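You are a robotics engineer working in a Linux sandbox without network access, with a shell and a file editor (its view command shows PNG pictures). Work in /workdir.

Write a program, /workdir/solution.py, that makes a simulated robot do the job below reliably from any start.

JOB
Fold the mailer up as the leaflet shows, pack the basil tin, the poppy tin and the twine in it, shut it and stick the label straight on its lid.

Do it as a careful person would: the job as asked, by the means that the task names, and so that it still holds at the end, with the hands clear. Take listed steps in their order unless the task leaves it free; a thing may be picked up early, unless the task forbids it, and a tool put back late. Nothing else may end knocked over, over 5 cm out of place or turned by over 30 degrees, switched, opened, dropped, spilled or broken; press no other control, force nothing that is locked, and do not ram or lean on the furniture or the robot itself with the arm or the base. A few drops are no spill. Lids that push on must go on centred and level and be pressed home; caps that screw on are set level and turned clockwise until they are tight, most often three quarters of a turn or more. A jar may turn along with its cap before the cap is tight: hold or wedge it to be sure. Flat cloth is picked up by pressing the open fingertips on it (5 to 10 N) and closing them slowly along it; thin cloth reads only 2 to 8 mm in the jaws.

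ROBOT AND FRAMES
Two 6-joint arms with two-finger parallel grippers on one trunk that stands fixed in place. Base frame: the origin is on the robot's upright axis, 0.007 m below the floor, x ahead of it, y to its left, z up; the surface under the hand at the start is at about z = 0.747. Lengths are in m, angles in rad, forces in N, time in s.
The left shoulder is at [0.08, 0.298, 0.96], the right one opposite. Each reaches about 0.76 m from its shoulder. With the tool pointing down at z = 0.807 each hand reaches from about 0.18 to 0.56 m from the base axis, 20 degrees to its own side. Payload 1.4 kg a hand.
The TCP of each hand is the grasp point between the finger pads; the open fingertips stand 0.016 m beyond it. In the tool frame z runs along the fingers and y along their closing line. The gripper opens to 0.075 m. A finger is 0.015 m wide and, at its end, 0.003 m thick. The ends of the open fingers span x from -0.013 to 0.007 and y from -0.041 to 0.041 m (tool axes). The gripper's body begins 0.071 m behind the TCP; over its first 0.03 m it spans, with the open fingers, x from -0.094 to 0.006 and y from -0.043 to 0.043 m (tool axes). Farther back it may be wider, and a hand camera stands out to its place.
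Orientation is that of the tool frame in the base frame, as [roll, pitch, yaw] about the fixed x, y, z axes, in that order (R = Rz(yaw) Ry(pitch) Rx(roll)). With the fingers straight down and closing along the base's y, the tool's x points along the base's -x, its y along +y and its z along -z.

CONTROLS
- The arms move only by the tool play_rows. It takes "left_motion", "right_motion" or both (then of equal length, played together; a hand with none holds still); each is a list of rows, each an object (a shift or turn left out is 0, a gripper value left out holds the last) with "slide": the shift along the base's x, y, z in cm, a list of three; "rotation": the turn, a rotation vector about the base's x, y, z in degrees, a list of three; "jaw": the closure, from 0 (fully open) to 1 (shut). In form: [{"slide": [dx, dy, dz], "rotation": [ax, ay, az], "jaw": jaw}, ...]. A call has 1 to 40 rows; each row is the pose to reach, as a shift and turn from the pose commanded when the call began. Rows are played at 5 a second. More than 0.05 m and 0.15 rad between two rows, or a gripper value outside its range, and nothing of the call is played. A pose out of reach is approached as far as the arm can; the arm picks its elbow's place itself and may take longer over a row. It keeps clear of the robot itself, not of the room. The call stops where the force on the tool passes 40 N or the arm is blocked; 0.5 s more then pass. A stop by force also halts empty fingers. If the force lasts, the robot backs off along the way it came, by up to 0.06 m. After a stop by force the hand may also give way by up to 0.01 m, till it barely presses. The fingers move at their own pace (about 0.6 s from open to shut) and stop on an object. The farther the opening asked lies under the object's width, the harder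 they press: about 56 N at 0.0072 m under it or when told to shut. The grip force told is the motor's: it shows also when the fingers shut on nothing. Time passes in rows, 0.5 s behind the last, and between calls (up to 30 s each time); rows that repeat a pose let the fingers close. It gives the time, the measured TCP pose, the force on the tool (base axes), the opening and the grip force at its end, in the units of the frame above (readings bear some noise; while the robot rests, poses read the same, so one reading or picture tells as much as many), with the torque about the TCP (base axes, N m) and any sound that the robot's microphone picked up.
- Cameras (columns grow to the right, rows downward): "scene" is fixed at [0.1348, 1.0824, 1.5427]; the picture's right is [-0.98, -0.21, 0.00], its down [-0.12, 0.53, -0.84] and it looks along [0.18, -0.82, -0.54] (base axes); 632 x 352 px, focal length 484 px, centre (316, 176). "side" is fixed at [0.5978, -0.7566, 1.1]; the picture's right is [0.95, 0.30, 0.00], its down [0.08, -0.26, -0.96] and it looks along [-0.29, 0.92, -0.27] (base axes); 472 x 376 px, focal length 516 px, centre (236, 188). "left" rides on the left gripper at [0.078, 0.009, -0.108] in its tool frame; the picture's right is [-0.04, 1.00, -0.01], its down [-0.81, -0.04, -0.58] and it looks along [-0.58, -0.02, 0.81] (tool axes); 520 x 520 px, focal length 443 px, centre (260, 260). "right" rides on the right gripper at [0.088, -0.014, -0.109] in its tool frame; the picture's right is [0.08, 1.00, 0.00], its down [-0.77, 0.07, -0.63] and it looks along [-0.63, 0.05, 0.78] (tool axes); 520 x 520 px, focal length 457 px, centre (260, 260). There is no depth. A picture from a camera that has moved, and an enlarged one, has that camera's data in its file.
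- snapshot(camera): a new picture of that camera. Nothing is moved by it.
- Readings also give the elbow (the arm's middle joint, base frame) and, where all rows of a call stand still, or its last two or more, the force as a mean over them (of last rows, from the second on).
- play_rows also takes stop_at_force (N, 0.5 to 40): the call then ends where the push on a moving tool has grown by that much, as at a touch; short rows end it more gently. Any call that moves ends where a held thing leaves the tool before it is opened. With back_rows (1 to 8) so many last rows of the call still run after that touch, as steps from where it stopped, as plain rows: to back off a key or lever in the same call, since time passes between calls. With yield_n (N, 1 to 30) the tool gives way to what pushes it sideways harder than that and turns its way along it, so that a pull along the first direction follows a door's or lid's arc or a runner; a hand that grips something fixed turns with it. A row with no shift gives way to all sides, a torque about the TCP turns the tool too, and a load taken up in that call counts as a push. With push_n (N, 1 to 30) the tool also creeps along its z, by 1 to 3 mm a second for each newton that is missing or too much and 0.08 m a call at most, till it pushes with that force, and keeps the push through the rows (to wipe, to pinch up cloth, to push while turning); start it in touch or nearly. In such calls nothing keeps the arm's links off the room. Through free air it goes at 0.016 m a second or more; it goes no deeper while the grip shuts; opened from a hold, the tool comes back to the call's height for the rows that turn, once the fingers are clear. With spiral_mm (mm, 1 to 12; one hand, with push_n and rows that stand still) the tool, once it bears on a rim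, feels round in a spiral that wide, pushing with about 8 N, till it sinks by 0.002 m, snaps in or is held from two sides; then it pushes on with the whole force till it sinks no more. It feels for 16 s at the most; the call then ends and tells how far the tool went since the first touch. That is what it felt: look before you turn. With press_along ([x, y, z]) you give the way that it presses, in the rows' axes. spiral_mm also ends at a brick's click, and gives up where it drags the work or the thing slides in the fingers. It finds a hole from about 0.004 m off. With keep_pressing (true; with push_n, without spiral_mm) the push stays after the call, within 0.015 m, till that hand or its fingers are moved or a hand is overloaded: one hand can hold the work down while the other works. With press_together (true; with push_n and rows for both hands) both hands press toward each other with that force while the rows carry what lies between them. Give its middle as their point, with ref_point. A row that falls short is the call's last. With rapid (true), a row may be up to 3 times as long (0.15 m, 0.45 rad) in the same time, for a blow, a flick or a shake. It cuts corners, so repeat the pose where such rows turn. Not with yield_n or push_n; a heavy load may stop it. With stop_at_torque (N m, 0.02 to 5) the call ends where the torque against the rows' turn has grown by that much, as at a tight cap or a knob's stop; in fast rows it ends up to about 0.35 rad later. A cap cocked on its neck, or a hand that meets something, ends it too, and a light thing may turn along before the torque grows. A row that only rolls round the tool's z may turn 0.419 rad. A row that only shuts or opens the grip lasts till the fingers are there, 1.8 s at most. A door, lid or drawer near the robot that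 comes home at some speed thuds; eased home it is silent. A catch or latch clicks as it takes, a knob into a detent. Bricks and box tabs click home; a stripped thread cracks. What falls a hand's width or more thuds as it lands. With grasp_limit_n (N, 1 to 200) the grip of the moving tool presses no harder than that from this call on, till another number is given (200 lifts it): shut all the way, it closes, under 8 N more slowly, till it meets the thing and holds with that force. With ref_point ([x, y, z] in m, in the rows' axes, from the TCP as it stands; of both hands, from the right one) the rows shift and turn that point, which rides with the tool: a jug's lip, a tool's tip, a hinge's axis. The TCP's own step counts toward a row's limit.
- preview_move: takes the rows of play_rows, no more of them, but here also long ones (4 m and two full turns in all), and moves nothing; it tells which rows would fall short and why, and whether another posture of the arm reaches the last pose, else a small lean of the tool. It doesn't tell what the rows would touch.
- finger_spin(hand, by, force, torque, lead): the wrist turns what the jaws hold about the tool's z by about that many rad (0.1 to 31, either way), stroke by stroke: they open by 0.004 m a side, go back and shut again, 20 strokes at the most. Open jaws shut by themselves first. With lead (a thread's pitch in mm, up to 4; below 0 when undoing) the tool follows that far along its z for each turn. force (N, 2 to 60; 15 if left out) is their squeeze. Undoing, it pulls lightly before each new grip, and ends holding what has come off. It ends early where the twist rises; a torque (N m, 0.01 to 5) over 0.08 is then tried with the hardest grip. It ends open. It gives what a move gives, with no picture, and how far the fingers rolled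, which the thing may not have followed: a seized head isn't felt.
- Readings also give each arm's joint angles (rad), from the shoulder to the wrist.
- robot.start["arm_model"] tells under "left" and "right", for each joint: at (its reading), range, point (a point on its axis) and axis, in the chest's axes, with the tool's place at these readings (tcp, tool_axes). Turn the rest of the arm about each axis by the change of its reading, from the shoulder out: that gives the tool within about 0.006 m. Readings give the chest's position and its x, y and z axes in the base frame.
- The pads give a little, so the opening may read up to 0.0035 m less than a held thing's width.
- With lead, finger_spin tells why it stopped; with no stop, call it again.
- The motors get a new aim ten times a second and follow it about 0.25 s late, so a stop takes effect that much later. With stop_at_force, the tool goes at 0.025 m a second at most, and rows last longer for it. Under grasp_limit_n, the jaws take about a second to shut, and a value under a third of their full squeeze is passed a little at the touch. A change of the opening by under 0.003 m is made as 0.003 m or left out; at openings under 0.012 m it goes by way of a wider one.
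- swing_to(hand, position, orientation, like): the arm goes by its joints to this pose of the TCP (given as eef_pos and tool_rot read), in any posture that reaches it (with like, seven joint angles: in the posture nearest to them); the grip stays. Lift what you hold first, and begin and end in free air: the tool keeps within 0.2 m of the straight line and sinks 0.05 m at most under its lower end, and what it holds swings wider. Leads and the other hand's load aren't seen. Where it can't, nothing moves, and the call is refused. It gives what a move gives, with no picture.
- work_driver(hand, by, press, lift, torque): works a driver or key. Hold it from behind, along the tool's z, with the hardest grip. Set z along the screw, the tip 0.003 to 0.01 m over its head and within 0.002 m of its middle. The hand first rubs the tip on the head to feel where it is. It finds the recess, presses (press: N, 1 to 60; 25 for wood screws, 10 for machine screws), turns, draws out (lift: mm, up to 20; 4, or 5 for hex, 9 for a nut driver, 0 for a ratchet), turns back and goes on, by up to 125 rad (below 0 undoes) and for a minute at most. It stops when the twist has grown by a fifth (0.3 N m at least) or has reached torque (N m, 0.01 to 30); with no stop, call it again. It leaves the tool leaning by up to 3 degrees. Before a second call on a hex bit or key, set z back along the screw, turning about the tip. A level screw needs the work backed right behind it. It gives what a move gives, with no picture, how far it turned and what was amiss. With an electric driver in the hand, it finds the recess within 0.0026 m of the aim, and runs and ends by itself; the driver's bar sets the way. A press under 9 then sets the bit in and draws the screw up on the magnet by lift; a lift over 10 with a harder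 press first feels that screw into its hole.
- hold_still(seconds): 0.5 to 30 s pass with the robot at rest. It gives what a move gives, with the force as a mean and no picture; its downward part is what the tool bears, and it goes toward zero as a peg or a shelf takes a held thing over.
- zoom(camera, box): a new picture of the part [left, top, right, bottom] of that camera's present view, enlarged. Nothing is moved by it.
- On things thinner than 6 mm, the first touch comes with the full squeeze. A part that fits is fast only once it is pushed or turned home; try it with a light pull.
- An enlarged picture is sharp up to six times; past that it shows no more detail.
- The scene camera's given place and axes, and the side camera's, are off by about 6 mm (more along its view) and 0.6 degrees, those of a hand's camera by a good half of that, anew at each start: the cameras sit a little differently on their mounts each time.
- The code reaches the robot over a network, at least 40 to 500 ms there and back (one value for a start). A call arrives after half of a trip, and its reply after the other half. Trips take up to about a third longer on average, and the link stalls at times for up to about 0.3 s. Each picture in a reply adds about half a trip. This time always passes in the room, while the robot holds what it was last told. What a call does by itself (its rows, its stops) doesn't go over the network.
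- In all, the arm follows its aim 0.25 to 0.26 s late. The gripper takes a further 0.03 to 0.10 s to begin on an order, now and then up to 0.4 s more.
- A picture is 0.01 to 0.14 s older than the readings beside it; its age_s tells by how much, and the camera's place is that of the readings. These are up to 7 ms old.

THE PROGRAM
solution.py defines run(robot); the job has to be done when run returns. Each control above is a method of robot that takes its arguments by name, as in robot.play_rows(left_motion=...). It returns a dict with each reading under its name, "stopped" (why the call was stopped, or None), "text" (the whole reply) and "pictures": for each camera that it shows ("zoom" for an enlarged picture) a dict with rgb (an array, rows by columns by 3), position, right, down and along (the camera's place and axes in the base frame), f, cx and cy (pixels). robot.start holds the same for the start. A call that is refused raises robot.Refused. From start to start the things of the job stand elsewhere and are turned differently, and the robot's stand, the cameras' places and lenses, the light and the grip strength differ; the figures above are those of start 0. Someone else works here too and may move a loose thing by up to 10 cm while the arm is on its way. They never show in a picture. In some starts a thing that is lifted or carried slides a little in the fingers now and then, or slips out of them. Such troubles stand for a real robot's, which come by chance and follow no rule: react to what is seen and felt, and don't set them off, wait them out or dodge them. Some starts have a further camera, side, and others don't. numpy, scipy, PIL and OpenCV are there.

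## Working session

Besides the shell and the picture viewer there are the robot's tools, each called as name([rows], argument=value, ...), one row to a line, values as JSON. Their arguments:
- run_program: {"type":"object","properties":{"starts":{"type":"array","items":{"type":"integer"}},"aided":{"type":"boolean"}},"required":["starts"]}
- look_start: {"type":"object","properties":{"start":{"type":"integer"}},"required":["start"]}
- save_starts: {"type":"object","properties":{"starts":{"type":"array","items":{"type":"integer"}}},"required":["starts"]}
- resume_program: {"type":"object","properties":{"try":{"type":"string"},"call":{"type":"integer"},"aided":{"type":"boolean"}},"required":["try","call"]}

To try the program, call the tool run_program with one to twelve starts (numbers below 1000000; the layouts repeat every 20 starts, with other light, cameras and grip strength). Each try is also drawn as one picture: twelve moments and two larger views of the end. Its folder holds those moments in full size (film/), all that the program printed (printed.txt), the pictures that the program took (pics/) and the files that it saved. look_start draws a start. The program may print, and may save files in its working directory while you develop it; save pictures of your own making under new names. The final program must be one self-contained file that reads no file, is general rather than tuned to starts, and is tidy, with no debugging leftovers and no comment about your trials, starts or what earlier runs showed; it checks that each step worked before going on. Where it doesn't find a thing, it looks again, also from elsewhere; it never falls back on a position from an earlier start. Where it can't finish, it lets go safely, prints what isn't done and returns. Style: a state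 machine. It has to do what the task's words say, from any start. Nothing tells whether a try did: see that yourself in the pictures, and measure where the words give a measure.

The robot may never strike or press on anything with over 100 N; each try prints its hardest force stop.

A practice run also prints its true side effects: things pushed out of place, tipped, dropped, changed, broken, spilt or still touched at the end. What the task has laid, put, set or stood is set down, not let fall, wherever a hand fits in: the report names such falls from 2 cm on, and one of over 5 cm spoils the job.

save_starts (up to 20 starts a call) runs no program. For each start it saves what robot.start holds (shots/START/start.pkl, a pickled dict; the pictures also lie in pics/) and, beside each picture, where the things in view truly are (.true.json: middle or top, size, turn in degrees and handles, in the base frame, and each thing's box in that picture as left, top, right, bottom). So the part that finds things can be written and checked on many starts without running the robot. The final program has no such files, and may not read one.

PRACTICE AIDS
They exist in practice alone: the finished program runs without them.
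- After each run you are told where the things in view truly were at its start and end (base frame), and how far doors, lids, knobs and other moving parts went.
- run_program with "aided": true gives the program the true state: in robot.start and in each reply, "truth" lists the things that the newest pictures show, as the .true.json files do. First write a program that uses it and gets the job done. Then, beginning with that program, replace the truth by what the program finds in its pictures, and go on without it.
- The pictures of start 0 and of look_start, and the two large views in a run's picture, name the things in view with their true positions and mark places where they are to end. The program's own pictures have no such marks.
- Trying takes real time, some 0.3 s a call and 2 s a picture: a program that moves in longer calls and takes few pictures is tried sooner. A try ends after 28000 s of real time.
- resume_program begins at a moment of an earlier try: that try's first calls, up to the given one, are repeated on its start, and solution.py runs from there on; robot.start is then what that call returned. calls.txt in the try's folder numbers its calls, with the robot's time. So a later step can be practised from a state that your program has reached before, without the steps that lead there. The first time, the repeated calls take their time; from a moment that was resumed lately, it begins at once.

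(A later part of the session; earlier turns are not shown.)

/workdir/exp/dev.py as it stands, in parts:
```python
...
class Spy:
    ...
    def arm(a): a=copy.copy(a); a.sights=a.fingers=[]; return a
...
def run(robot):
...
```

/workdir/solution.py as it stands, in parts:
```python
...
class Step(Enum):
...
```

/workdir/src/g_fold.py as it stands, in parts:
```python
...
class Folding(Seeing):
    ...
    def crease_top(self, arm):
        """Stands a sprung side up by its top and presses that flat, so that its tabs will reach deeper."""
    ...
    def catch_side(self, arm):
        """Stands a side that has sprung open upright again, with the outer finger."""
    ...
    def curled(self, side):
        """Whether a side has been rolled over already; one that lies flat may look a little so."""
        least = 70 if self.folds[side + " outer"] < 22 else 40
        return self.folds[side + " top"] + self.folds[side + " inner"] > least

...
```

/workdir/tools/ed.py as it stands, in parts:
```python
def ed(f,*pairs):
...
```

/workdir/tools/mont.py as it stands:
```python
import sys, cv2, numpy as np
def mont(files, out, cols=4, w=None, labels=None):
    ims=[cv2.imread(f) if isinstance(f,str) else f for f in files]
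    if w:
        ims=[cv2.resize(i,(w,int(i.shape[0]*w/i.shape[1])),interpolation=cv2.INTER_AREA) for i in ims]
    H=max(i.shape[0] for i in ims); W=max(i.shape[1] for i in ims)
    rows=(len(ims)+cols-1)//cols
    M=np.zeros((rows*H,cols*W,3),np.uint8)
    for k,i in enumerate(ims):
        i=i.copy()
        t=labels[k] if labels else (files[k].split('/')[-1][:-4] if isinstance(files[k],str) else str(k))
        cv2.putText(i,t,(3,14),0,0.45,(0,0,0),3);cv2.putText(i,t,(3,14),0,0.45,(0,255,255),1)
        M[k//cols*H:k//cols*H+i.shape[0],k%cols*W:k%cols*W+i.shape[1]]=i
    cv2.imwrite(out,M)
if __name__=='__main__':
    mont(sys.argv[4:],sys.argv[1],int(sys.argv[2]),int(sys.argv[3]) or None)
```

```bash
cd /workdir; diff old/v11/g_fold.py src/g_fold.py; for f in src/*.py; do b=$(basename $f); cmp -s $f old/v11/$b || echo differs $b; done
```

```text
329a330,346
>     def crease_top(self, arm):
>         """Stands a sprung side up by its top and presses that flat, so that its tabs will reach deeper."""
>         site, rest, ridge = self.site(arm), self.folds[arm.side + " outer"], vec(0, 164, 5)
>         attitude = turning((50, 12, 34, 90), (90, 12, 20, 90))
>         above, on = (site(swung("left outer", rest, ridge + out * Y), attitude(rest), 40) for out in (16, 0))
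>         if self.ease(arm, [above, on], self.gauge(arm, "card")) < 8:
>             return
>         self.travel(arm, above)
>         self.settle(arm)
>         self.work(arm, [on, site.force(*rot(X, rest) @ (-5 * Y))])
>         self.sweep(arm, "left outer", ridge, (rest, 91), attitude, 40, along=7)
>         if arm.short()[2] < 10:
>             self.press(arm, *site.force(0, -3, -25))
>         self.glance('creased %s' % arm.short().round())
>         self.work(arm, [(0 * Z,), site((0, 115, 105), attitude(90), 40)], 80)
>         self.survey(*panels_of(arm, "outer", "top", "inner"))
> 
331a349,351
>         def point(degrees):
>             return np.interp(degrees, (45, 75), (-18, 0)), 146, -1.5
> 
333,335c353,358
<         attitude, point = turning((50, 30, 48, 0), (90, 34, 32, 0)), vec(0, 146, -1.5)
<         start = swung("left outer", max(5, rest - 14), point)
<         self.move({holder: [self.lid_grip(holder, 89) + (-6 * Z,)]}, 40)
---
>         attitude, first = turning((50, 30, 48, 0), (90, 34, 32, 0)), max(10, rest - 14)
>         start = swung("left outer", first, point(first))
>         beside = start + vec(0, 22, np.interp(rest, (20, 40), (2, 22)))
>         # A side that lies low has to pass the lid's wing.
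>         leaning = 78 if rest < 35 and not self.fixed else 89
>         self.move({holder: [self.lid_grip(holder, leaning) + (-6 * Z,)]}, 40)
337,339c360,362
<         self.move({arm: [site(start, attitude(0), OPEN, Y)]})
<         self.sweep(arm, "left outer", point, (max(8, rest - 10), 80, 92), attitude, ramp((60, 92), (OPEN, 55)), Y,
<                    most=2)
---
>         self.move({arm: [site(place, attitude(0), OPEN, Y) for place in (beside, start)]})
>         self.sweep(arm, "left outer", point, (first + 4, 80, 92), attitude, ramp((60, 92), (OPEN, 55)), Y, most=2)
>         self.move({holder: [self.lid_grip(holder, 89)]}, 40)
365,366c388,391
<     def curl(self, side):
<         return self.folds[side + " top"] + self.folds[side + " inner"]
---
>     def curled(self, side):
>         """Whether a side has been rolled over already; one that lies flat may look a little so."""
>         least = 70 if self.folds[side + " outer"] < 22 else 40
>         return self.folds[side + " top"] + self.folds[side + " inner"] > least
369c394,395
<         return self.folds[side + " outer"] > 80 and self.curl(side) > 125
---
>         """The inner wall is hidden, but the outer one stays upright only if it has caught."""
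>         return 80 < self.folds[side + " outer"] < 103
403c429,430
<             if self.folds[outer] < 30 and min(self.folds[ear] for ear in ears) < EAR_IN - 4:
---
>             flat = self.folds[outer] < 30 and not self.curled(arm.side)
>             if flat and min(self.folds[ear] for ear in ears) < EAR_IN - 4:
408a436,437
>         if attempt in (2, 4, 7) and 35 < self.folds[outer] < 65 and self.curled(arm.side):
>             self.crease_top(arm)
410c439
<             (self.stand_side if self.curl(arm.side) < 40 or self.folds[outer] < 22 else self.catch_side)(arm)
---
>             (self.catch_side if self.curled(arm.side) else self.stand_side)(arm)
differs g_fold.py
```

```bash
cd /workdir; sed -n 255,480p src/g_fold.py
```

```text
                 turning((-15, 35, 42, 10), (45, 42, 45, 25), (90, 35, 32, 70), (155, 30, 22, 80))),
                ("left front ear", -36, (-80, 140, -20), (10, 35, 35), (-76, 139, -1.5),
                 turning((-15, 0, 40, 115), (60, 0, 42, 100), (155, 5, 32, 85)))):
            name = ear.replace("left", arm.side)
            if self.folds[name] < EAR_IN:
                self.folds[name] = min(self.folds[name], outmost)
                first, start = self.folds[name] - 10, self.spot(arm, ear, start)
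                self.travel(arm, site(start + above, attitude(first - 5)))
                self.move({arm: [site(start, attitude(first - 5))]}, 100)
                angles = [first] + [a for a in (60, 110, 150, 151) if a > first + 25] + [70]
                self.sweep(arm, ear, point, angles, attitude, overlap=20, most=2)
                self.work(arm, [site((np.sign(point[0]) * 20, 170, 60), attitude(80)) + (0 * Z,)], 120)
        self.release(holder)

    def lid_grip(self, arm, degrees, lift=0, following=1.0):
        turn = rot(Y, following * (90 - degrees))
        return self.site(arm)(swung("back", degrees, LID_POINT + lift * X), [turn @ way for way in LID_FORK])

    def take_lid(self, arm):
        """Takes the lid by its top and stands it upright, so as to hold the mailer by it."""
        rest = self.folds["back"] + 0.6 * self.folds["lid"]
        astride = rest + max(0, self.folds["flap"]) / 9
        self.travel(arm, (self.lid_grip(arm, astride, 84, 0)[0], 70))
        self.move({arm: [self.lid_grip(arm, astride, 0, 0.3)[0]]}, 100)
        self.settle(arm, tolerance=2.5, tries=1)
        self.move({arm: [24.0, self.lid_grip(arm, rest / 2 + 45, 0, 0.6), 0.0, 0.0, self.lid_grip(arm, 90), -4 * Z]},
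                  grasp_limit_n=40)
        self.folds.update(back=90, lid=0)
        self.trace('lid gap %.1f' % arm.gap)
        if arm.gap < 1.2:
            raise Trouble("the fingers missed the lid")

    def slide(self, arm, station):
        """Takes the mailer to a station by its lid, and looks where it has got to."""
        for _ in range(3):
            if not self.lies_at(station, 10):
                self.travel(self.other(arm), self.rest(self.other(arm)))
                self.move({arm: [0 * Z, station @ inv(self.mailer) @ arm.goal, -4 * Z]}, 50)
                self.mailer = station
            self.survey()
            if self.lies_at(station, 12):
                return

    def lies_at(self, station, reach):
        distance, angle = apart(self.mailer, station)
        return distance < reach and np.degrees(angle) < reach / 3

    def leave_lid(self, arm):
        self.move({arm: [self.lid_grip(arm, 86), 0 * Z, 50.0, self.lid_grip(arm, 86, 92) + (50.0,)]}, 120)
        self.folds["back"] = 85

    def stand_side(self, arm):
        """Gets a finger under a flat side while the other hand lifts the mailer, and folds the side up and over."""
        site, holder = self.site(arm), self.other(arm)
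        attitude = turning((10, 20, 48, 0), (60, 30, 42, 0), (90, 34, 30, 0))
        first = self.folds[holder.side + " outer"] < 45
        x, z, lift, leaning, upright = (0, 9, 72, 78, 91) if first else (-22, 14, 60, 87, 88)
        self.travel(arm, site((x, 250, 30), attitude(0)))
        self.move({arm: [site((x, 240, z), attitude(0)), site((x, 192, z), attitude(0))],
                   holder: [self.lid_grip(holder, 88, lift) + (0 * Z,), 0.0]}, 60)
        self.glance('lifted')
        self.move({arm: [site((x, 192, 22), attitude(0)) + site.force(0, 0, 1), 0.0, 0.0],
                   holder: [self.lid_grip(holder, 88), -6 * Z, self.lid_grip(holder, leaning)]}, 50)
        self.trace('set down %s' % holder.short().round())
        if holder.short()[2] < -12:
            raise Trouble("the lid slid in the fingers")
        self.folds["back"] = leaning
        self.sweep(arm, "left outer", lambda a: (np.interp(a, (30, 65), (x, 0)), 192, -1.5), (14, 40, 65, 92),
                   attitude, ramp((35, 85), (0, 48)), -Y, panel="left inner", most=2)
        self.folds[arm.side + " outer"] = 90
        for angles in (0, 60), (60, 90):
            self.sweep(arm, "left top", lambda a: (-2, 196 + a / 22, -1.5), angles,
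                       turning((0, 34, 30, 0), (80, 34, 6, 0)), 48, -Y, panel="left inner", most=2)
            self.move({holder: [self.lid_grip(holder, upright)]}, 40)

    def crease_top(self, arm):
        """Stands a sprung side up by its top and presses that flat, so that its tabs will reach deeper."""
        site, rest, ridge = self.site(arm), self.folds[arm.side + " outer"], vec(0, 164, 5)
        attitude = turning((50, 12, 34, 90), (90, 12, 20, 90))
        above, on = (site(swung("left outer", rest, ridge + out * Y), attitude(rest), 40) for out in (16, 0))
        if self.ease(arm, [above, on], self.gauge(arm, "card")) < 8:
            return
        self.travel(arm, above)
        self.settle(arm)
        self.work(arm, [on, site.force(*rot(X, rest) @ (-5 * Y))])
        self.sweep(arm, "left outer", ridge, (rest, 91), attitude, 40, along=7)
        if arm.short()[2] < 10:
            self.press(arm, *site.force(0, -3, -25))
        self.glance('creased %s' % arm.short().round())
        self.work(arm, [(0 * Z,), site((0, 115, 105), attitude(90), 40)], 80)
        self.survey(*panels_of(arm, "outer", "top", "inner"))

    def catch_side(self, arm):
        """Stands a side that has sprung open upright again, with the outer finger."""
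        def point(degrees):
            return np.interp(degrees, (45, 75), (-18, 0)), 146, -1.5

        site, holder, rest = self.site(arm), self.other(arm), self.folds[arm.side + " outer"]
        attitude, first = turning((50, 30, 48, 0), (90, 34, 32, 0)), max(10, rest - 14)
        start = swung("left outer", first, point(first))
        beside = start + vec(0, 22, np.interp(rest, (20, 40), (2, 22)))
        # A side that lies low has to pass the lid's wing.
        leaning = 78 if rest < 35 and not self.fixed else 89
        self.move({holder: [self.lid_grip(holder, leaning) + (-6 * Z,)]}, 40)
        self.travel(arm, site(start + vec(0, 35, 35), attitude(0), OPEN, Y))
        self.move({arm: [site(place, attitude(0), OPEN, Y) for place in (beside, start)]})
        self.sweep(arm, "left outer", point, (first + 4, 80, 92), attitude, ramp((60, 92), (OPEN, 55)), Y, most=2)
        self.move({holder: [self.lid_grip(holder, 89)]}, 40)
        self.work(arm, [site((0, 105, 45), lean(34, 16, -X), 46, Y) + site.force(0, -1, -1)])
        self.folds.update({arm.side + " outer": 90, arm.side + " top": 90, arm.side + " inner": 25})

    def tuck_side(self, arm):
        """Swings the inner wall down, pinches it to the outer one and draws it down so that its tabs catch."""
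        attitude = turning((0, 34, 6, 0), (40, 34, 0, 0))
        self.folds["back"] = 89
        self.sweep(arm, "left inner", lambda a: (-2, 200 + a / 25, -1.5), (0, 35, 70), attitude,
                   lambda a: 12 + 36 * np.cos(np.radians(a)), -Y, -1, most=2)
        self.pinch_side(arm, 8.5)

    def pinch_side(self, arm, gap):
        """Pinches the inner wall to the outer one, which brings its tabs over their slots, and draws it down."""
        site, attitude = self.site(arm), lean(34, 0, -X)
        self.folds.update({arm.side + " outer": 90, arm.side + " top": 80, arm.side + " inner": 99})
        self.move({arm: [site((0, 100, 15), attitude, gap) + (-2 * Z,), gap, gap]}, 30, grasp_limit_n=200)
        if arm.gap > 12:
            self.move({arm: [(arm.tip, 0 * Z), 26.0, 5 * Z, gap, gap, gap]})
            self.trace('again %.1f' % arm.gap)
        self.move({arm: [(arm.tip, -6 * Z), -12 * Z, gap, gap]}, 30)
        self.trace('drawn %.1f %.0f %s' % (arm.gap, self.robot.grip[arm.side], arm.short().round()))
        if arm.gap < 12 and not self.clicked():
            self.move({arm: [site.force(0, -3, -18), site.force(0, 3, -20), -20 * Z]}, 40)
        self.work(arm, [(-5 * Z,), (30.0,), (0 * Z,), site((-20, 100, 85), attitude, 30)], 80)

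    def curled(self, side):
        """Whether a side has been rolled over already; one that lies flat may look a little so."""
        least = 70 if self.folds[side + " outer"] < 22 else 40
        return self.folds[side + " top"] + self.folds[side + " inner"] > least

    def closed(self, side):
        """The inner wall is hidden, but the outer one stays upright only if it has caught."""
        return 80 < self.folds[side + " outer"] < 103

    def clicked(self):
        return self.heard.count("click") >= 2

    def latch_side(self, arm):
        """Presses on the top of a side, pinching it anew between times, until both its tabs are heard to click."""
        upright = lean(12, 20, Y)
        for gap, y, press in (None, 96, 20), (7, 96, 24), (9, 93, 26), (5, 99, 28):
            if self.clicked():
                break
            if gap:
                self.travel(arm, self.site(arm)((-10, 98, 80), lean(34, 0, -X), 32))
                self.move({arm: [self.site(arm)((0, 98, 16), lean(34, 0, -X), 32)]})
                self.settle(arm)
                self.pinch_side(arm, gap)
            self.survey(*panels_of(arm, "outer", "top", "inner"))
            if not self.closed(arm.side):
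                return
            site = self.site(arm)
            self.travel(arm, site((0, y, 70), upright, 40))
            self.settle(arm)
            self.move({arm: [site((0, y, 60), upright, 40)]})
            self.press(arm, -press * Z)
            self.move({arm: [0 * Z, site((0, y, 72), upright, 40)]})
        if self.clicked():
            latched = dict(zip(panels_of(arm, *LATCHED), LATCHED.values()), front=89.3)
            for known in self.folds, self.measured, self.fixed:
                known.update(latched)

    def close_side(self, arm, attempt):
        holder, (*ears, outer) = self.other(arm), panels_of(arm, "front ear", "back ear", "outer")
        if attempt:
            self.survey(*panels_of(arm, *LATCHED))
            flat = self.folds[outer] < 30 and not self.curled(arm.side)
            if flat and min(self.folds[ear] for ear in ears) < EAR_IN - 4:
                return self.fold_ears(arm)
        self.take_lid(holder)
        self.slide(holder, self.stations[arm.side + " side"])
        if self.folds[outer] < 75:
            self.heard = ""
        if attempt in (2, 4, 7) and 35 < self.folds[outer] < 65 and self.curled(arm.side):
            self.crease_top(arm)
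        if not self.closed(arm.side) and not self.clicked():
            (self.catch_side if self.curled(arm.side) else self.stand_side)(arm)
            self.tuck_side(arm)
        self.latch_side(arm)
        if "right inner" in self.fixed:
            self.slide(holder, self.stations["box"])
        self.leave_lid(holder)

    def fold_wing(self, arm):
        """Folds a wing flat onto the lid and keeps hold of both."""
        site, attitude, rest = self.site(arm), WING_FORK[arm.side], self.folds[arm.side + " wing"]
        start = self.spot(arm, "left wing", (164, 127, -16))
        self.travel(arm, site(start + vec(0, 45, 20), attitude))
        self.move({arm: [site(start, attitude)]}, 100)
        angles = [rest - 10] + [a for a in (45, 90) if a > rest + 15] + [135]
        self.sweep(arm, "left wing", (164, 124, -3), angles, attitude,
                   lambda a: max(0, 36 * np.sin(np.radians(a)) + a / 11), -X, -0.7 * (arm is self.right), most=2)
        self.work(arm, [site((50, 62, 110), attitude, 11) + (0 * Z,), (11.0,)])
        self.move({arm: [site((51, 62, 110), attitude, 0), 0.0, 0.0, 0.0]}, grasp_limit_n=40)
        self.trace('wing gap %.1f' % arm.gap)
        if not 4.2 < arm.gap < 12:
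            self.folds[arm.side + " wing"] = max(rest, 45)
            self.move({arm: [site((45, 70, 110), attitude, 40), site((40, 170, 125), attitude, 50)]}, 80)
            raise Trouble(f"the fingers missed the {arm.side} wing")
        self.folds[arm.side + " wing"] = 172

    def leave_wing(self, arm):
        site, attitude = self.site(arm), WING_FORK[arm.side]
        self.folds[arm.side + " wing"] = 92
        self.move({arm: [site((40, 72, 110), attitude, 44) + (0 * Z,), site((38, 105, 112), attitude, 50)]}, 40)
        self.move({arm: [site((30, 170, 140), attitude, 50)]}, 120)

    def fold_flap(self, arm):
        """Lays the shut fingers along the back of the flap and turns them with it."""
        def attitude(degrees):
            return [rot(Y, -np.clip(degrees, 0, 62)) @ way for way in LID_FORK]

        def point(degrees):
            return np.interp(degrees, (55, 85), (246, 254)), 25, -3

        self.folds["flap"] = 0
        site, start = self.site(arm), self.spot(arm, "flap", (245, 25, -26))
        self.move({arm: [site(start + 45 * Z, attitude(0)), site(start, attitude(0))]}, 100)
```

```bash
cd /workdir; cat mk; ls exp; cat exp/p4.py; cat exp/flatten.py; cat /tmp/s.py; ls runs/116_start316 runs/116_start316/pics | head -80
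```

```text
#!/bin/bash
cd /workdir; cat src/*.py exp/dev.py > solution.py; echo "$*" >> solution.py; [ -n "$E" ] && cat exp/$E.py >> solution.py; python3 -m py_compile solution.py; date
body.py
dev.py
e40.py
flatten.py
p2.py
p3.py
p4.py
pinch.py
push.py
refold.py
FINE=-1
def glance(job,tag):
    if 'creased' not in tag and 'outer 91' not in tag: return
    peek(job,'scene',(0,95,35),200); peek(job,'side',(0,95,35),200)
    M,f=true_state(job.robot.truth); a=job.left; tip=apply(inv(job.mailer if M is None else job.tie@M),a.tip[:3,3])
    say('   >',tag,'[%d]'%job.robot.n,'tip',tip.round(),[t['tilt'] for t in job.robot.truth if t['name']=='mailer'],' '.join('%s=%.1f'%(abbr(k),f[k]) for k in('left outer','left top','left inner','front','back') if k in f))
Job.glance=glance
def steps(job):
    job.attempts[Step.LEFT_SIDE]=2; job.run(Step.LEFT_SIDE)
_pinch=Job.pinch_side
def pinch_side(job,arm,gap):
    if job.attempts[Step[arm.side.upper()+'_SIDE']]: return _pinch(job,arm,gap)
    site,att=job.site(arm),lean(34,0,-X)
    job.move({arm:[site((0,104,30),att,13)+(0*Z,),13.,13.]},30)
    job.move({arm:[site((0,112,40),att,40),site((-10,125,100),att,60)]},60)
    job.survey(*panels_of(arm,"outer","top","inner")); tell(job,'sprung')
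    if job.closed(arm.side): return
    site,up=job.site(arm),lean(12,5,Y); a=job.folds[arm.side+' outer']
    P=lambda d:swung('left outer',d,(0,156,14))
    job.travel(arm,site(P(a)+35*Z,up,30))
    job.move({arm:[site(P(a),up,30)]+[site(P(d),up,30)+site.force(0,1.5*np.sin(np.radians(d)),-f) for d,f in((40,1),(25,2),(10,3),(0,4))]},30)
    job.move({arm:[0*Z,site(P(0)+vec(0,20,90),up,30)]},60)
    job.folds.update({arm.side+" outer":90,arm.side+" top":80,arm.side+" inner":99})
Job.pinch_side=pinch_side
import glob,re
from collections import Counter
C=Counter()
for r in sorted(glob.glob('runs/*_start*/trace.txt')):
    if int(r[5:8])<85: continue
    T=open(r).read(); out=[]
    for m in re.finditer(r'^(LEFT|RIGHT)_SIDE #(\d+).*?(?=^[A-Z_]+ #|\Z)',T,re.S|re.M):
        b=m[0]; kind='S' if 'set down' in b else 'C' if 'outer 80' in b else 'P'
        ev=''
        for l in b.split('\n'):
            if 'drawn' in l: w=l.split(); ev+=' %s/%s'%(w[1],w[2])
            if 'click' in l: ev+='!'*l.count('click')
            if 'held thing' in l: ev+=' ~'
            if 'again' in l: ev+=' a'
            if 'sprung' in l: ev+=' (made)'
            g=re.search(r'fit.* [LR]O=(\d+) .*\|',l)
            if g and int(g[1])<80: ev+=' open'+g[1]
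        out.append(m[1][0]+kind+ev)
        if 'made' not in ev and '/' in ev: C[m[1][0]+kind,ev.count('!')>=2]+=1
    if len(out)>2: print(r[5:-10],' | '.join(out))
print(sorted(C.items()))
runs/116_start316:
calls.txt
film
film.png
log.pkl
pics
printed.txt
solution.py
state_489_LEFT_SIDE.pkl
state_549_LEFT_SIDE.pkl
trace.txt

runs/116_start316/pics:
546_right.json
546_right.png
550_left.json
550_left.png
551_right.json
551_right.png
557_left.json
557_left.png
558_right.json
558_right.png
563_left.json
563_left.png
564_right.json
564_right.png
571_scene.json
571_scene.png
572_zoom.json
572_zoom.png
573_side.json
573_side.png
574_zoom.json
574_zoom.png
577_zoom.json
577_zoom.png
578_zoom.json
578_zoom.png
582_left.json
582_left.png
583_right.json
583_right.png
599_left.json
599_left.png
600_right.json
600_right.png
606_left.json
606_left.png
607_right.json
607_right.png
```

```bash
cd /workdir; ls runs | tail -3; cat tools/ed.py; cat tools/final.py
```

```text
114_start316
115_start316
116_start316
def ed(f,*pairs):
    p='/workdir/'+(f if '/' in f else [x for x in __import__('glob').glob('src/%s_*.py'%f,root_dir='/workdir')][0]); s=open(p).read()
    for a,b in zip(pairs[::2],pairs[1::2]):
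        if isinstance(a,tuple):
            i=s.index(a[0]); j=s.index(a[1],i+1) if a[1] else len(s); s=s[:i]+b+s[j:]
        else:
            assert s.count(a)==1,(s.count(a),a); s=s.replace(a,b)
    open(p,'w').write(s)
import glob, re, sys, ast
src=''.join(open(f).read().strip('\n')+'\n\n\n' for f in sorted(glob.glob('/workdir/src/*.py')))
def sub(a,b):
    global src
    assert src.count(a)==1,(a,src.count(a)); src=src.replace(a,b)
sub("path, self.planned = [], []","path = []")
sub("""        label = next((fit for fit in fits if fit is not None), None)
        self.held(picture, label, expected=expected)
        return label
""","""        return next((fit for fit in fits if fit is not None), None)
""")
sub("self.mailer, score = find_blank(","self.mailer = find_blank(")
sub("    return best[1], best[0]\n","    return best[1]\n")
sub("Rough pose of the flat blank on the table, and how well it matches (0 to 1).","Rough pose of the flat blank on the table.")
sub("(points, pixels, normals), share = sight[2:]","points, pixels, normals = sight[2]")
sub("abs(swivel) / 10, R, swivel, camera))","abs(swivel) / 10, R))")
sub("_, R, swivel, camera = max(","_, R = max(")
sub("""    def run(self, step=Step.FIND):
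        steps, attempts = list(Step), self.attempts
""","""    def run(self):
        step, steps, attempts = Step.FIND, list(Step), self.attempts
""")
drop=re.compile(r"""\s*(self\.(trace|glance|checkpoint|fitted|held)\(|self\.planned|DBG\.append|out = (''|\[\])$|out \+= )""")
src='\n'.join(l for l in src.split('\n') if not drop.match(l))
src=open('/workdir/tools/head.txt').read()+src.strip('\n')+'\n'
ast.parse(src)
open(sys.argv[1] if len(sys.argv)>1 else '/workdir/solution.py','w').write(src)
# lint: unused names
tree=ast.parse(src)
for fn in ast.walk(tree):
    if isinstance(fn,ast.FunctionDef):
        st={n.id for n in ast.walk(fn) if isinstance(n,ast.Name) and isinstance(n.ctx,ast.Store)}|{a.arg for a in fn.args.args}
        ld={n.id for n in ast.walk(fn) if isinstance(n,ast.Name) and isinstance(n.ctx,(ast.Load,ast.Del))}
        u=st-ld-{'_','self','attempt'}
        if u: print('unused in',fn.name,u)
        if len(re.findall(r'\b'+fn.name+r'\b',src))<2 and not fn.name.startswith('__'): print('unused function',fn.name)
for n in set(re.findall(r'\b[A-Z][A-Z_]{2,}\b',src)):
    if len(re.findall(r'\b'+n+r'\b',src))<2: print('unused const',n)
for n in set(re.findall(r'self\.(\w+)',src)):
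    if len(re.findall(r'\b'+n+r'\b',src))<2: print('lone attr',n)
for n in tree.body:
    if isinstance(n,(ast.Import,ast.ImportFrom)):
        for a in n.names:
            if len(re.findall(r'\b'+(a.asname or a.name)+r'\b',src))<2: print('unused import',a.name)
L=src.split('\n'); print(len(L),'lines; over 120:',sum(len(l)>120 for l in L),'longest',max(map(len,L)))
```

```bash
cd /workdir; python3 tools/mont.py v/a.png 4 400 runs/116_start316/pics/{572,574,577,578}_zoom.png; grep -n "def press" -A22 src/*.py | head -60
```

```text
src/g_fold.py:72:    def press(self, arm, force):
src/g_fold.py-73-        """Pushes with this force, or with as much of it as keeps the reading clear of the robot's force stop."""
src/g_fold.py-74-        self.move({arm: [0.6 * force]})
src/g_fold.py-75-        self.move({arm: [np.clip(0.6 + (33 - np.linalg.norm(arm.force)) / np.linalg.norm(force), 0.6, 1) * force]})
src/g_fold.py-76-
src/g_fold.py-77-    def hold(self, arm, gap, press, *options):
src/g_fold.py-78-        """Presses the mailer down, by the first pair of point and attitude that there is room for."""
src/g_fold.py-79-        site, room = self.site(arm), self.gauge(arm, "card")
src/g_fold.py-80-        point, attitude = max(options, key=lambda option: min(12, self.ease(arm, [site(*option, gap)], room)))
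src/g_fold.py-81-        self.travel(arm, site(self.spot(arm, "floor", point) + 20 * Z, attitude, gap))
src/g_fold.py-82-        self.move({arm: [site(point + 3 * Z, attitude, gap)]}, 50)
src/g_fold.py-83-        self.press(arm, -press * Z)
src/g_fold.py-84-        self.folds["floor"] = self.measured["floor"] = 0
src/g_fold.py-85-        out = ''
src/g_fold.py-86-        for _ in range(2 if gap else 0):
src/g_fold.py-87-            out += ' %s' % np.degrees(rot_log((arm.tip @ inv(arm.goal))[:3, :3]))
src/g_fold.py-88-            self.move({arm: [arm.tip]})
src/g_fold.py-89-        self.trace('hold' + out + ' force %s' % arm.force, gap)
src/g_fold.py-90-
src/g_fold.py-91-    def release(self, arm, lift=25):
src/g_fold.py-92-        if arm.push.any():
src/g_fold.py-93-            self.move({arm: [0 * Z, arm.goal @ pose(lift * Z / arm.goal[2, 2])]}, 100)
src/g_fold.py-94-
--
src/g_fold.py:558:    def press_home(self, attempt):
src/g_fold.py-559-        """Presses on the lid at its hinge and at its front edge, and feels whether the two are level."""
src/g_fold.py-560-        arm, upright, heights = self.left, lean(0, 12, Y), []
src/g_fold.py-561-        self.travel(self.right, self.rest(self.right))
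src/g_fold.py-562-        for x in 42, -36:
src/g_fold.py-563-            above, on = (self.site(arm)((x, 0, z), upright) for z in (85, 56))
src/g_fold.py-564-            self.travel(arm, above)
src/g_fold.py-565-            self.move({arm: [on]})
src/g_fold.py-566-            self.press(arm, -(12 + 5 * attempt) * Z)
src/g_fold.py-567-            heights.append(arm.tip[2, 3])
src/g_fold.py-568-            self.move({arm: [0 * Z, above]}, 100)
src/g_fold.py-569-        self.lid_rise = heights[1] - heights[0]
src/g_fold.py-570-        self.trace('lid rise %.1f at %.1f' % (self.lid_rise, heights[0] - self.mailer[2, 3]))
src/g_fold.py-571-
src/g_fold.py-572-    def bend_right_wing(self, attempt):
src/g_fold.py-573-        self.take_lid(self.left)
src/g_fold.py-574-        self.slide(self.left, self.stations["box"])
src/g_fold.py-575-        self.fold_wing(self.right)
src/g_fold.py-576-        self.leave_wing(self.right)
src/g_fold.py-577-        self.wing_folded = True
src/g_fold.py-578-        self.leave_lid(self.left)
src/g_fold.py-579-
src/g_fold.py-580-    def bend_flap(self, attempt):
```

```bash
cd /workdir; python3 - <<'E'
exec(open('tools/ed.py').read())
ed('g', ("    def crease_top(self, arm):","    def catch_side(self, arm):"), "",
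 """        if attempt in (2, 4, 7) and 35 < self.folds[outer] < 65 and self.curled(arm.side):
            self.crease_top(arm)
""", "")
E
diff old/v11/g_fold.py src/g_fold.py; python3 tools/final.py old/final_c.py; mkdir -p old/v12; cp src/*.py old/v12/; cat exp/refold.py; python3 /tmp/s.py | tail -30; grep -n "TRIES\|STOP" exp/dev.py
```

```text
331a332,334
>         def point(degrees):
>             return np.interp(degrees, (45, 75), (-18, 0)), 146, -1.5
> 
333,335c336,341
<         attitude, point = turning((50, 30, 48, 0), (90, 34, 32, 0)), vec(0, 146, -1.5)
<         start = swung("left outer", max(5, rest - 14), point)
<         self.move({holder: [self.lid_grip(holder, 89) + (-6 * Z,)]}, 40)
---
>         attitude, first = turning((50, 30, 48, 0), (90, 34, 32, 0)), max(10, rest - 14)
>         start = swung("left outer", first, point(first))
>         beside = start + vec(0, 22, np.interp(rest, (20, 40), (2, 22)))
>         # A side that lies low has to pass the lid's wing.
>         leaning = 78 if rest < 35 and not self.fixed else 89
>         self.move({holder: [self.lid_grip(holder, leaning) + (-6 * Z,)]}, 40)
337,339c343,345
<         self.move({arm: [site(start, attitude(0), OPEN, Y)]})
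<         self.sweep(arm, "left outer", point, (max(8, rest - 10), 80, 92), attitude, ramp((60, 92), (OPEN, 55)), Y,
<                    most=2)
---
>         self.move({arm: [site(place, attitude(0), OPEN, Y) for place in (beside, start)]})
>         self.sweep(arm, "left outer", point, (first + 4, 80, 92), attitude, ramp((60, 92), (OPEN, 55)), Y, most=2)
>         self.move({holder: [self.lid_grip(holder, 89)]}, 40)
365,366c371,374
<     def curl(self, side):
<         return self.folds[side + " top"] + self.folds[side + " inner"]
---
>     def curled(self, side):
>         """Whether a side has been rolled over already; one that lies flat may look a little so."""
>         least = 70 if self.folds[side + " outer"] < 22 else 40
>         return self.folds[side + " top"] + self.folds[side + " inner"] > least
369c377,378
<         return self.folds[side + " outer"] > 80 and self.curl(side) > 125
---
>         """The inner wall is hidden, but the outer one stays upright only if it has caught."""
>         return 80 < self.folds[side + " outer"] < 103
403c412,413
<             if self.folds[outer] < 30 and min(self.folds[ear] for ear in ears) < EAR_IN - 4:
---
>             flat = self.folds[outer] < 30 and not self.curled(arm.side)
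>             if flat and min(self.folds[ear] for ear in ears) < EAR_IN - 4:
410c420
<             (self.stand_side if self.curl(arm.side) < 40 or self.folds[outer] < 22 else self.catch_side)(arm)
---
>             (self.catch_side if self.curled(arm.side) else self.stand_side)(arm)
unused const BORDER_CONSTANT
unused const RETR_EXTERNAL
unused const BORDER_REPLICATE
unused const MORPH_BLACKHAT
unused const MORPH_ELLIPSE
unused const CHAIN_APPROX_NONE
unused const INTER_LINEAR
unused const MORPH_OPEN
unused const TM_CCORR
2363 lines; over 120: 0 longest 120
def steps(job):
    job.travel(job.right,job.rest(job.right))
    job.find_again('poppy tin'); job.fetch('poppy tin'); say('goal',job.goods['poppy tin'].top); job.find_again('poppy tin')
    for n,t,d in (('twine',58,(60,0,0)),('twine',58,(-50,30,0)),('basil tin',30,(-50,30,0))):
        job.find_again(n); top=job.goods[n].top
        job.shove(n,top+d,lambda _:rot(Z,10)@pointing(*lean(t,0,Y))); say('goal',job.goods[n].top); job.find_again(n)
    job.let_go()
085_start206 LP ~ 8.4/51 open48 | LC 8.7/30!! | RP!! a 9.5/9
092_start212 LP 8.6/30!! | RP ~ 8.6/49 | RC!! 8.8/31
092_start213 LP ~ 8.4/46 8.7/32 open48 | LC 8.7/30 | LP open37 | LC!! 9.3/9 | RP!! 9.3/10
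092_start220 LP 8.7/25 8.9/15!! | RP 8.9/1 | RP 7.8/1 | RC 8.2/1 | RP 8.2/1 | RC 8.2/1 | RC 8.2/0 | RC 9.7/0 | RC 8.0/1 | RC 7.8/1
092_start222 LP a 9.9/13 8.6/30 | LP open38 | LC 8.8/26!! | RP a 8.6/37!!
098_start214 LS 9.2/3 open51 | LC 8.8/4 | LP open58 open58 open58 | LC a 52.7/52 | LC a 50.7/52 open74 open67 open72 open73 open7 | LC ~ a 26.2/48 open48 | LC a 24.1/43 | LC a 26.2/46 | LC a 19.7/44 | LP
098_start225 LS 9.0/23 | LC 8.6/32!! | RS!! 9.4/10
098_start226 LS ~ 8.4/47 open49 | LC 9.4/8!! | RS a 8.9/37!!
098_start230 LS 8.6/25 | LC!! 9.4/8 | RS!! 9.4/10
098_start232 LS ~ 8.6/51!! | RS 7.9/0 open57 | RC ~ ~ a 36.6/52 ~ open58 open67 | RC open52 ~ a 54.8/59 open72 open64 open45 | RC a 55.4/58 | RC ~ ~ a 51.5/58 open76 | RC 8.6/29 | RC 8.9/25 open56 | RC 8.6/32 | RC ~ ~ ~ 8.6/21 | RP
099_start237 LS a 8.6/44 ~ 8.6/36!! | RS a 8.6/44 ~ 8.6/32 open49 | RC!! 9.4/6
099_start241 LS 8.8/21!! | RP | RP | RP | RS!! 8.6/44
106_start251 LS a 9.0/33!! | RS a 12.8/33 open49 | RC ~ 8.6/47 | RC 8.6/31 8.6/34 open49 | RC 9.0/30!!
106_start268 LS a 8.6/32 9.0/14!! | RS 9.9/10 8.6/30 open48 | RC!! 9.3/9
109_start270 LS open48 (made) open16 | LC ~ a 10.1/24 open27 | LC ~ a 8.4/1 | LC a 7.8/0 | LC ~ a 7.8/0 | LC ~ a 7.8/0 | LP
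109_start272 LS ~ (made) open48 (made) open15 | LC ~ 8.4/50 8.7/40 ~ ~ 8.4/60 4.5/2 open41 | LC!! 9.3/9 | RS ~ (made) open48 (made) open14 | RC!! 9.3/8
109_start274 LS ~ (made) open34 (made) open19 | LC!! 9.4/8 | RS open48 (made) open11 | RC!! 9.4/10
109_start277 LS open47 (made) open11 | LC 9.6/8!! | RS ~ (made) open25 (made) open11 | RP | RC!! 9.6/8
109_start296 LS ~ (made) open48 (made) open17 | LC 9.1/11 open48 | LC 9.1/8!! | RS ~ open48 (made) open20 | RP | RP | RP | RP | RP | RP
109_start316 LS open48 (made) open17 | LC ~ 8.4/49 open48 | LC 9.2/5 | LC 9.0/7 | LC 9.0/7 | LC 9.0/8 | LP
110_start316 LC drawn/[529] | LC drawn/[590] | LC a drawn/[656] | LP
112_start316 LC ~ drawn/[546] | LC ~ drawn/[624] | LP
[(('LC', False), 27), (('LC', True), 11), (('LP', False), 3), (('LP', True), 14), (('LS', False), 4), (('LS', True), 32), (('RC', False), 16), (('RC', True), 7), (('RP', False), 5), (('RP', True), 15), (('RS', False), 4), (('RS', True), 32)]
5:FINE=1.5; STATE=None; GLANCE='^$'; VIEW=['scene',(0,0,70),400]; STOP=None; AID=('measure','spot_goods','spot_label','check_label'); LOG=[]; steps=None; DRY=False
83:    if step.name==STOP or attempt>=TRIES.get(step.name,9): raise Halt
84:SEQ=[]; TRIES={}
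```

```bash
cd /workdir; grep -n "^[A-Z_]* #" runs/109_start296/trace.txt runs/106_start268/trace.txt | grep SIDE; ls runs/109_start296/state*SIDE* runs/106_start268/state*SIDE*; grep -A14 "^RIGHT_SIDE #1" runs/109_start296/trace.txt | head -30; sed -n 70,120p exp/dev.py
```

```text
runs/109_start296/trace.txt:77:LEFT_SIDE #0 call 411 t 779
runs/109_start296/trace.txt:94:LEFT_SIDE #1 call 484 t 924
runs/109_start296/trace.txt:104:LEFT_SIDE #2 call 524 t 1002
runs/109_start296/trace.txt:115:RIGHT_SIDE #0 call 567 t 1078
runs/109_start296/trace.txt:128:RIGHT_SIDE #1 call 611 t 1168
runs/109_start296/trace.txt:135:RIGHT_SIDE #2 call 640 t 1228
runs/109_start296/trace.txt:142:RIGHT_SIDE #3 call 669 t 1289
runs/109_start296/trace.txt:149:RIGHT_SIDE #4 call 697 t 1350
runs/109_start296/trace.txt:156:RIGHT_SIDE #5 call 726 t 1411
runs/109_start296/trace.txt:163:RIGHT_SIDE #6 call 755 t 1472
runs/106_start268/trace.txt:75:LEFT_SIDE #0 call 399 t 865
runs/106_start268/trace.txt:90:RIGHT_SIDE #0 call 460 t 1012
runs/106_start268/trace.txt:103:RIGHT_SIDE #1 call 517 t 1145
runs/106_start268/state_399_LEFT_SIDE.pkl
runs/106_start268/state_460_RIGHT_SIDE.pkl
runs/106_start268/state_517_RIGHT_SIDE.pkl
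runs/109_start296/state_411_LEFT_SIDE.pkl
runs/109_start296/state_484_LEFT_SIDE.pkl
runs/109_start296/state_524_LEFT_SIDE.pkl
runs/109_start296/state_567_RIGHT_SIDE.pkl
runs/109_start296/state_611_RIGHT_SIDE.pkl
runs/109_start296/state_640_RIGHT_SIDE.pkl
runs/109_start296/state_669_RIGHT_SIDE.pkl
runs/109_start296/state_697_RIGHT_SIDE.pkl
runs/109_start296/state_726_RIGHT_SIDE.pkl
runs/109_start296/state_755_RIGHT_SIDE.pkl
RIGHT_SIDE #1 call 611 t 1168
  fit [616] 0.91 moved 0 0 -0.0  | err 2.1 1.3 0.1 RI=70/57 RFE=66/76 RT=45/56
    lid gap 2.2
  fit [624] 0.92 moved -0 -2 -0.5  | err 2.1 -1.1 -0.3 
  [627] ['stopped in row 5 (right hand): the force on the tool passed its limit at 40 N (the readings are from after the stop)']
!! Trouble in closing the right side: a move was stopped: stopped in row 5 (right hand): the force on the tool passed its limit at 40 N (the readings are from after the stop); the commanded pose is now the measured one
  fit [640] 0.91 moved -1 2 0.2  | err 1.3 1.3 0.0 RI=70/57 RFE=65/76 RT=46/56
RIGHT_SIDE #2 call 640 t 1228
  fit [645] 0.90 moved 0 0 0.0  | err 1.3 1.6 0.1 RI=69/57 RFE=66/76 RT=47/56
    lid gap 2.2
  fit [653] 0.91 moved -2 -1 -0.4  | err 1.8 -1.1 -0.3 
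  [656] ['stopped in row 5 (right hand): the force on the tool passed its limit at 40 N (the readings are from after the stop)']
!! Trouble in closing the right side: a move was stopped: stopped in row 5 (right hand): the force on the tool passed its limit at 40 N (the readings are from after the stop); the commanded pose is now the measured one
  fit [669] 0.92 moved -1 2 0.2  | err 1.3 1.4 0.1 RI=69/57 RFE=65/76 RT=47/56
RIGHT_SIDE #3 call 669 t 1289
def tell(job,tag):
    M,f=true_state(job.robot.truth)
    d=np.eye(4) if M is None else inv(job.mailer)@job.tie@M; shown=job.__dict__.setdefault('shown',{}); ch={k:v for k,v in f.items() if abs(v-shown.get(k,0))>FINE}; shown.update(ch)
    tilt=[t['tilt'] for t in job.robot.truth if t['name']=='mailer']
    say(' ',tag,'[%d]'%job.robot.n,'d',d[:3,3].round().astype(int),'%.1f'%yaw_of(d),'tilt%s'%tilt if tilt!=[0] else '',' '.join(abbr(k)+('=%.0f' if FINE>1 else '=%.1f')%v for k,v in ch.items()))
    return M,f
def trace(job,tag,cond=True):
    if cond: say('   ',tag)
def glance(job,tag):
    if re.search(GLANCE,job.step_name+' '+tag): peek(job,*VIEW); tell(job,tag)
class Halt(BaseException): pass
def checkpoint(job,step,attempt):
    job.step_name=step.name; save(job,step.name); say(f'{step.name} #{attempt} call {job.robot.n} t {job.robot.t:.0f}'); SEQ.append(step.name)
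    if step.name==STOP or attempt>=TRIES.get(step.name,9): raise Halt
SEQ=[]; TRIES={}
DBG=[]
def fitted(job,pictures,m,ff,share,loose):
    log(job,'measure',pictures,measured=dict(job.measured),fixed=set(job.fixed),loose=loose,fit=(m,ff,share)); M,f=true_state(job.robot.truth)
    d=inv(job.mailer)@m; ch=' '.join(abbr(k)+'=%.0f'%v for k,v in ff.items() if abs(v-job.measured[k])>6)
    s='  fit [%d] %.2f moved %.0f %.0f %.1f %s'%(job.robot.n,share,*d[:2,3],yaw_of(d),ch)
    if M is not None:
        d=inv(job.tie@M)@m; s+=' | err %.1f %.1f %.1f '%(*d[:2,3],yaw_of(d))+' '.join(f'{abbr(k)}={ff[k]:.0f}/{v:.0f}' for k,v in f.items() if abs(ff[k]-v)>(3 if k in('front','back') else 6))
    say(s)
_gi,_li=Job.goods_in,Job.label_in
def goods_in(job,p):
    log(job,'goods',[p]); F=_gi(job,p)
    T={t['name']:apply(job.tie,1000*vec(*t['centre'])) for t in job.robot.truth if t['name'] in GOODS}
    say('  goods [%d]'%job.robot.n,*[n[0]+str(g.top[:2].astype(int))+('err'+str((g.top-T[n])[:2].round().astype(int)) if n in T else '') for n,g in F.items()]); return F
def true_label(job):
    return next((job.tie@pose(1000*np.array(t['centre']),rot(Z,t['yaw']+90)) for t in job.robot.truth if t['name']=='label'),None)
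def held(job,p,L,kind='held',**k):
    log(job,kind,[p],**k); T=true_label(job)
    say(' ',kind,'[%d]'%job.robot.n,None if L is None else '%s %.1f'%(L[:3,3].round(),yaw_of(L))+('' if T is None else ' err %s %.1f'%((L-T)[:3,3],yaw_of(L)-yaw_of(T))),'%.2f'%DBG[-1][1])
def label_in(job,p,guess=None):
    L=_li(job,p,guess); held(job,p,L,'label',guess=guess); return L
Job.fitted,Job.goods_in,Job.label_in,Job.held=fitted,goods_in,label_in,held
_print=print
def print(*a,**k):
    _print(*a,**k)
    if not k and a and str(a[0]).startswith(('Trouble','Not done','The ')): say('!!',*a)
def finale(job):
    job.clear_view(); peek(job,'scene',(0,0,40),320); M,f=tell(job,'end'); L=true_label(job)
    if M is not None and L is not None: L=inv(job.tie@M)@L; print('label at',L[:3,3],'%.1f'%yaw_of(L))
_find=Job.find_mailer
def find_mailer(job):
    _find(job); job.z0=job.mailer[2,3]
    if job.robot.truth: job.tie=job.mailer@inv(true_state(job.robot.truth)[0])
Job.find_mailer,Job.trace,Job.glance,Job.checkpoint=find_mailer,trace,glance,checkpoint
_settle=Job.settle
def settle(job,*arms,**k):
    a=arms[0]; s0=a.short(); _settle(job,*arms,**k)
```

```bash
cd /workdir; ./mk "STOP='BASIL'; TRIES={'RIGHT_SIDE':3}; STATE='/workdir/runs/109_start296/state_611_RIGHT_SIDE.pkl'"; cat >> solution.py <<'E'
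def steps(job):
    job.attempts[Step.RIGHT_SIDE]=1; job.run(Step.RIGHT_SIDE)
E
python3 -m py_compile solution.py; sed -n 120,160p exp/dev.py
```

```text
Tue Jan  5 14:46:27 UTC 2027
    a=arms[0]; s0=a.short(); _settle(job,*arms,**k)
    if np.linalg.norm(a.short())>4.5: say('    unsettled [%d]'%job.robot.n,s0.round(),a.short().round(),'q',a.q,'lag',(1000*a.lag).round(),'F',a.force.round())
Job.settle=settle
def run(robot):
    global STATE
    if robot.start.get('time',9)<1: STATE=None
    if isinstance(STATE,dict): STATE=STATE[min(STATE,key=lambda t:abs(t-robot.start['time']))]
    job=restore(Spy(robot),STATE) if STATE else Job(Spy(robot))
    try: steps(job) if steps else job.run(Step[job.step_name] if STATE else Step.FIND) or finale(job)
    except Halt: pass
    except Exception: print(traceback.format_exc()[-600:]); say(traceback.format_exc())
    print(' '.join(f'{k}{v if v>1 else ""}' for k,v in Counter(SEQ).items()))
```

resume_program(try="109_start296", call=611, aided=true)

```text
start 296: the program ran to its end; ended at 1263 s after 50 calls; force stops 0; side effects: none; picture: runs/117_start296/film.png
truly, at the start (base frame, m): mailer middle [0.346, 0.18, 0.742], turned -94.0 degrees; basil tin middle [0.514, 0.418, 0.749], turned -172.0 degrees; mailer inside top [0.35, 0.18, 0.743], turned -94.0 degrees; poppy tin middle [0.342, 0.429, 0.749], turned -162.0 degrees; twine middle [0.35, 0.486, 0.751], turned -178.0 degrees; label middle [0.477, -0.143, 0.816], turned -106.0 degrees; mailer left inner wall middle [0.36, 0.372, 0.742], turned to 0.0 degrees (shut 90.0, open 0.0); mailer right front ear middle [0.257, 0.063, 0.742], turned to -0.0 degrees (shut 90.0, open 0.0); mailer left wall top middle [0.358, 0.342, 0.742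], turned to 0.0 degrees (shut 90.0, open 0.0); mailer right wall top middle [0.334, 0.019, 0.742], turned to 0.0 degrees (shut 90.0, open 0.0); mailer right outer wall middle [0.336, 0.05, 0.742], turned to -0.0 degrees (shut 90.0, open 0.0); mailer right inner wall middle [0.332, -0.011, 0.742], turned to 0.0 degrees (shut 90.0, open 0.0); mailer left outer wall middle [0.355, 0.311, 0.742], turned to -0.0 degrees (shut 90.0, open 0.0); mailer left front ear middle [0.275, 0.309, 0.742], turned to -0.0 degrees (shut 90.0, open 0.0); mailer left back ear middle [0.435, 0.298, 0.742], turned to 0.0 degrees (shut 90.0, open 0.0); mailer right back ear middle [0.417, 0.051, 0.742], turned to 0.0 degrees (shut 90.0, open 0.0)
truly, at the end (base frame, m): mailer middle [0.376, 0.116, 0.742], turned -91.0 degrees; basil tin middle [0.559, 0.501, 0.749], turned -171.0 degrees; mailer inside top [0.38, 0.116, 0.743], turned -91.0 degrees; poppy tin middle [0.455, 0.529, 0.749], turned 123.0 degrees; twine middle [0.351, 0.53, 0.751], turned -178.0 degrees; label middle [0.477, -0.143, 0.816], turned -106.0 degrees; mailer right lid wing middle [0.429, 0.003, 0.85], turned to 0.1 degrees (shut 90.0, open 0.0); mailer left lid wing middle [0.429, 0.227, 0.85], turned to 13.7 degrees (shut 90.0, open 0.0); mailer right wall top middle [0.374, 0.016, 0.798], turned to 80.5 degrees (shut 90.0, open 0.0); mailer left wall top middle [0.378, 0.217, 0.798], turned to 80.7 degrees (shut 90.0, open 0.0); mailer right front ear middle [0.344, 0.017, 0.768], turned to 89.5 degrees (shut 90.0, open 0.0); mailer left front ear middle [0.347, 0.217, 0.768], turned to 89.5 degrees (shut 90.0, open 0.0); mailer right outer wall middle [0.374, 0.013, 0.77], turned to 89.6 degrees (shut 90.0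, open 0.0); mailer right inner wall middle [0.375, 0.02, 0.771], turned to 98.6 degrees (shut 90.0, open 0.0); mailer tuck flap middle [0.432, 0.115, 0.926], turned to 0.2 degrees (shut 90.0, open 0.0); mailer left outer wall middle [0.378, 0.22, 0.77], turned to 89.6 degrees (shut 90.0, open 0.0)
truly, parts that move: mailer left inner wall turns from 90 (shut) to 0 (open) degrees: 0 at the start, 0 to 110.8 on the way, 98.5 at the end; mailer right front ear turns from 90 (shut) to 0 (open) degrees: -0 at the start, -72.9 to 144.5 on the way, 89.5 at the end; mailer left wall top turns from 90 (shut) to 0 (open) degrees: 0 at the start, -0.1 to 95 on the way, 80.7 at the end; mailer right wall top turns from 90 (shut) to 0 (open) degrees: 0 at the start, -0.3 to 98.5 on the way, 80.5 at the end; mailer right outer wall turns from 90 (shut) to 0 (open) degrees: -0 at the start, -0.1 to 90.5 on the way, 89.6 at the end; mailer right inner wall turns from 90 (shut) to 0 (open) degrees: 0 at the start, -0.1 to 103 on the way, 98.6 at the end; mailer left outer wall turns from 90 (shut) to 0 (open) degrees: -0 at the start, -0.1 to 91.5 on the way, 89.6 at the end; mailer left front ear turns from 90 (shut) to 0 (open) degrees: -0 at the start, -72.9 to 149.4 on the way, 89.5 at the end
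RIGHT_SIDE BASIL
```

```bash
cd /workdir; python3 tools/final.py | tail -1; cmp solution.py old/final_c.py && echo same; grep -n "pickle\|open(\|truth\|trace(\|glance" solution.py
```

```text
2363 lines; over 120: 0 longest 120
same
```

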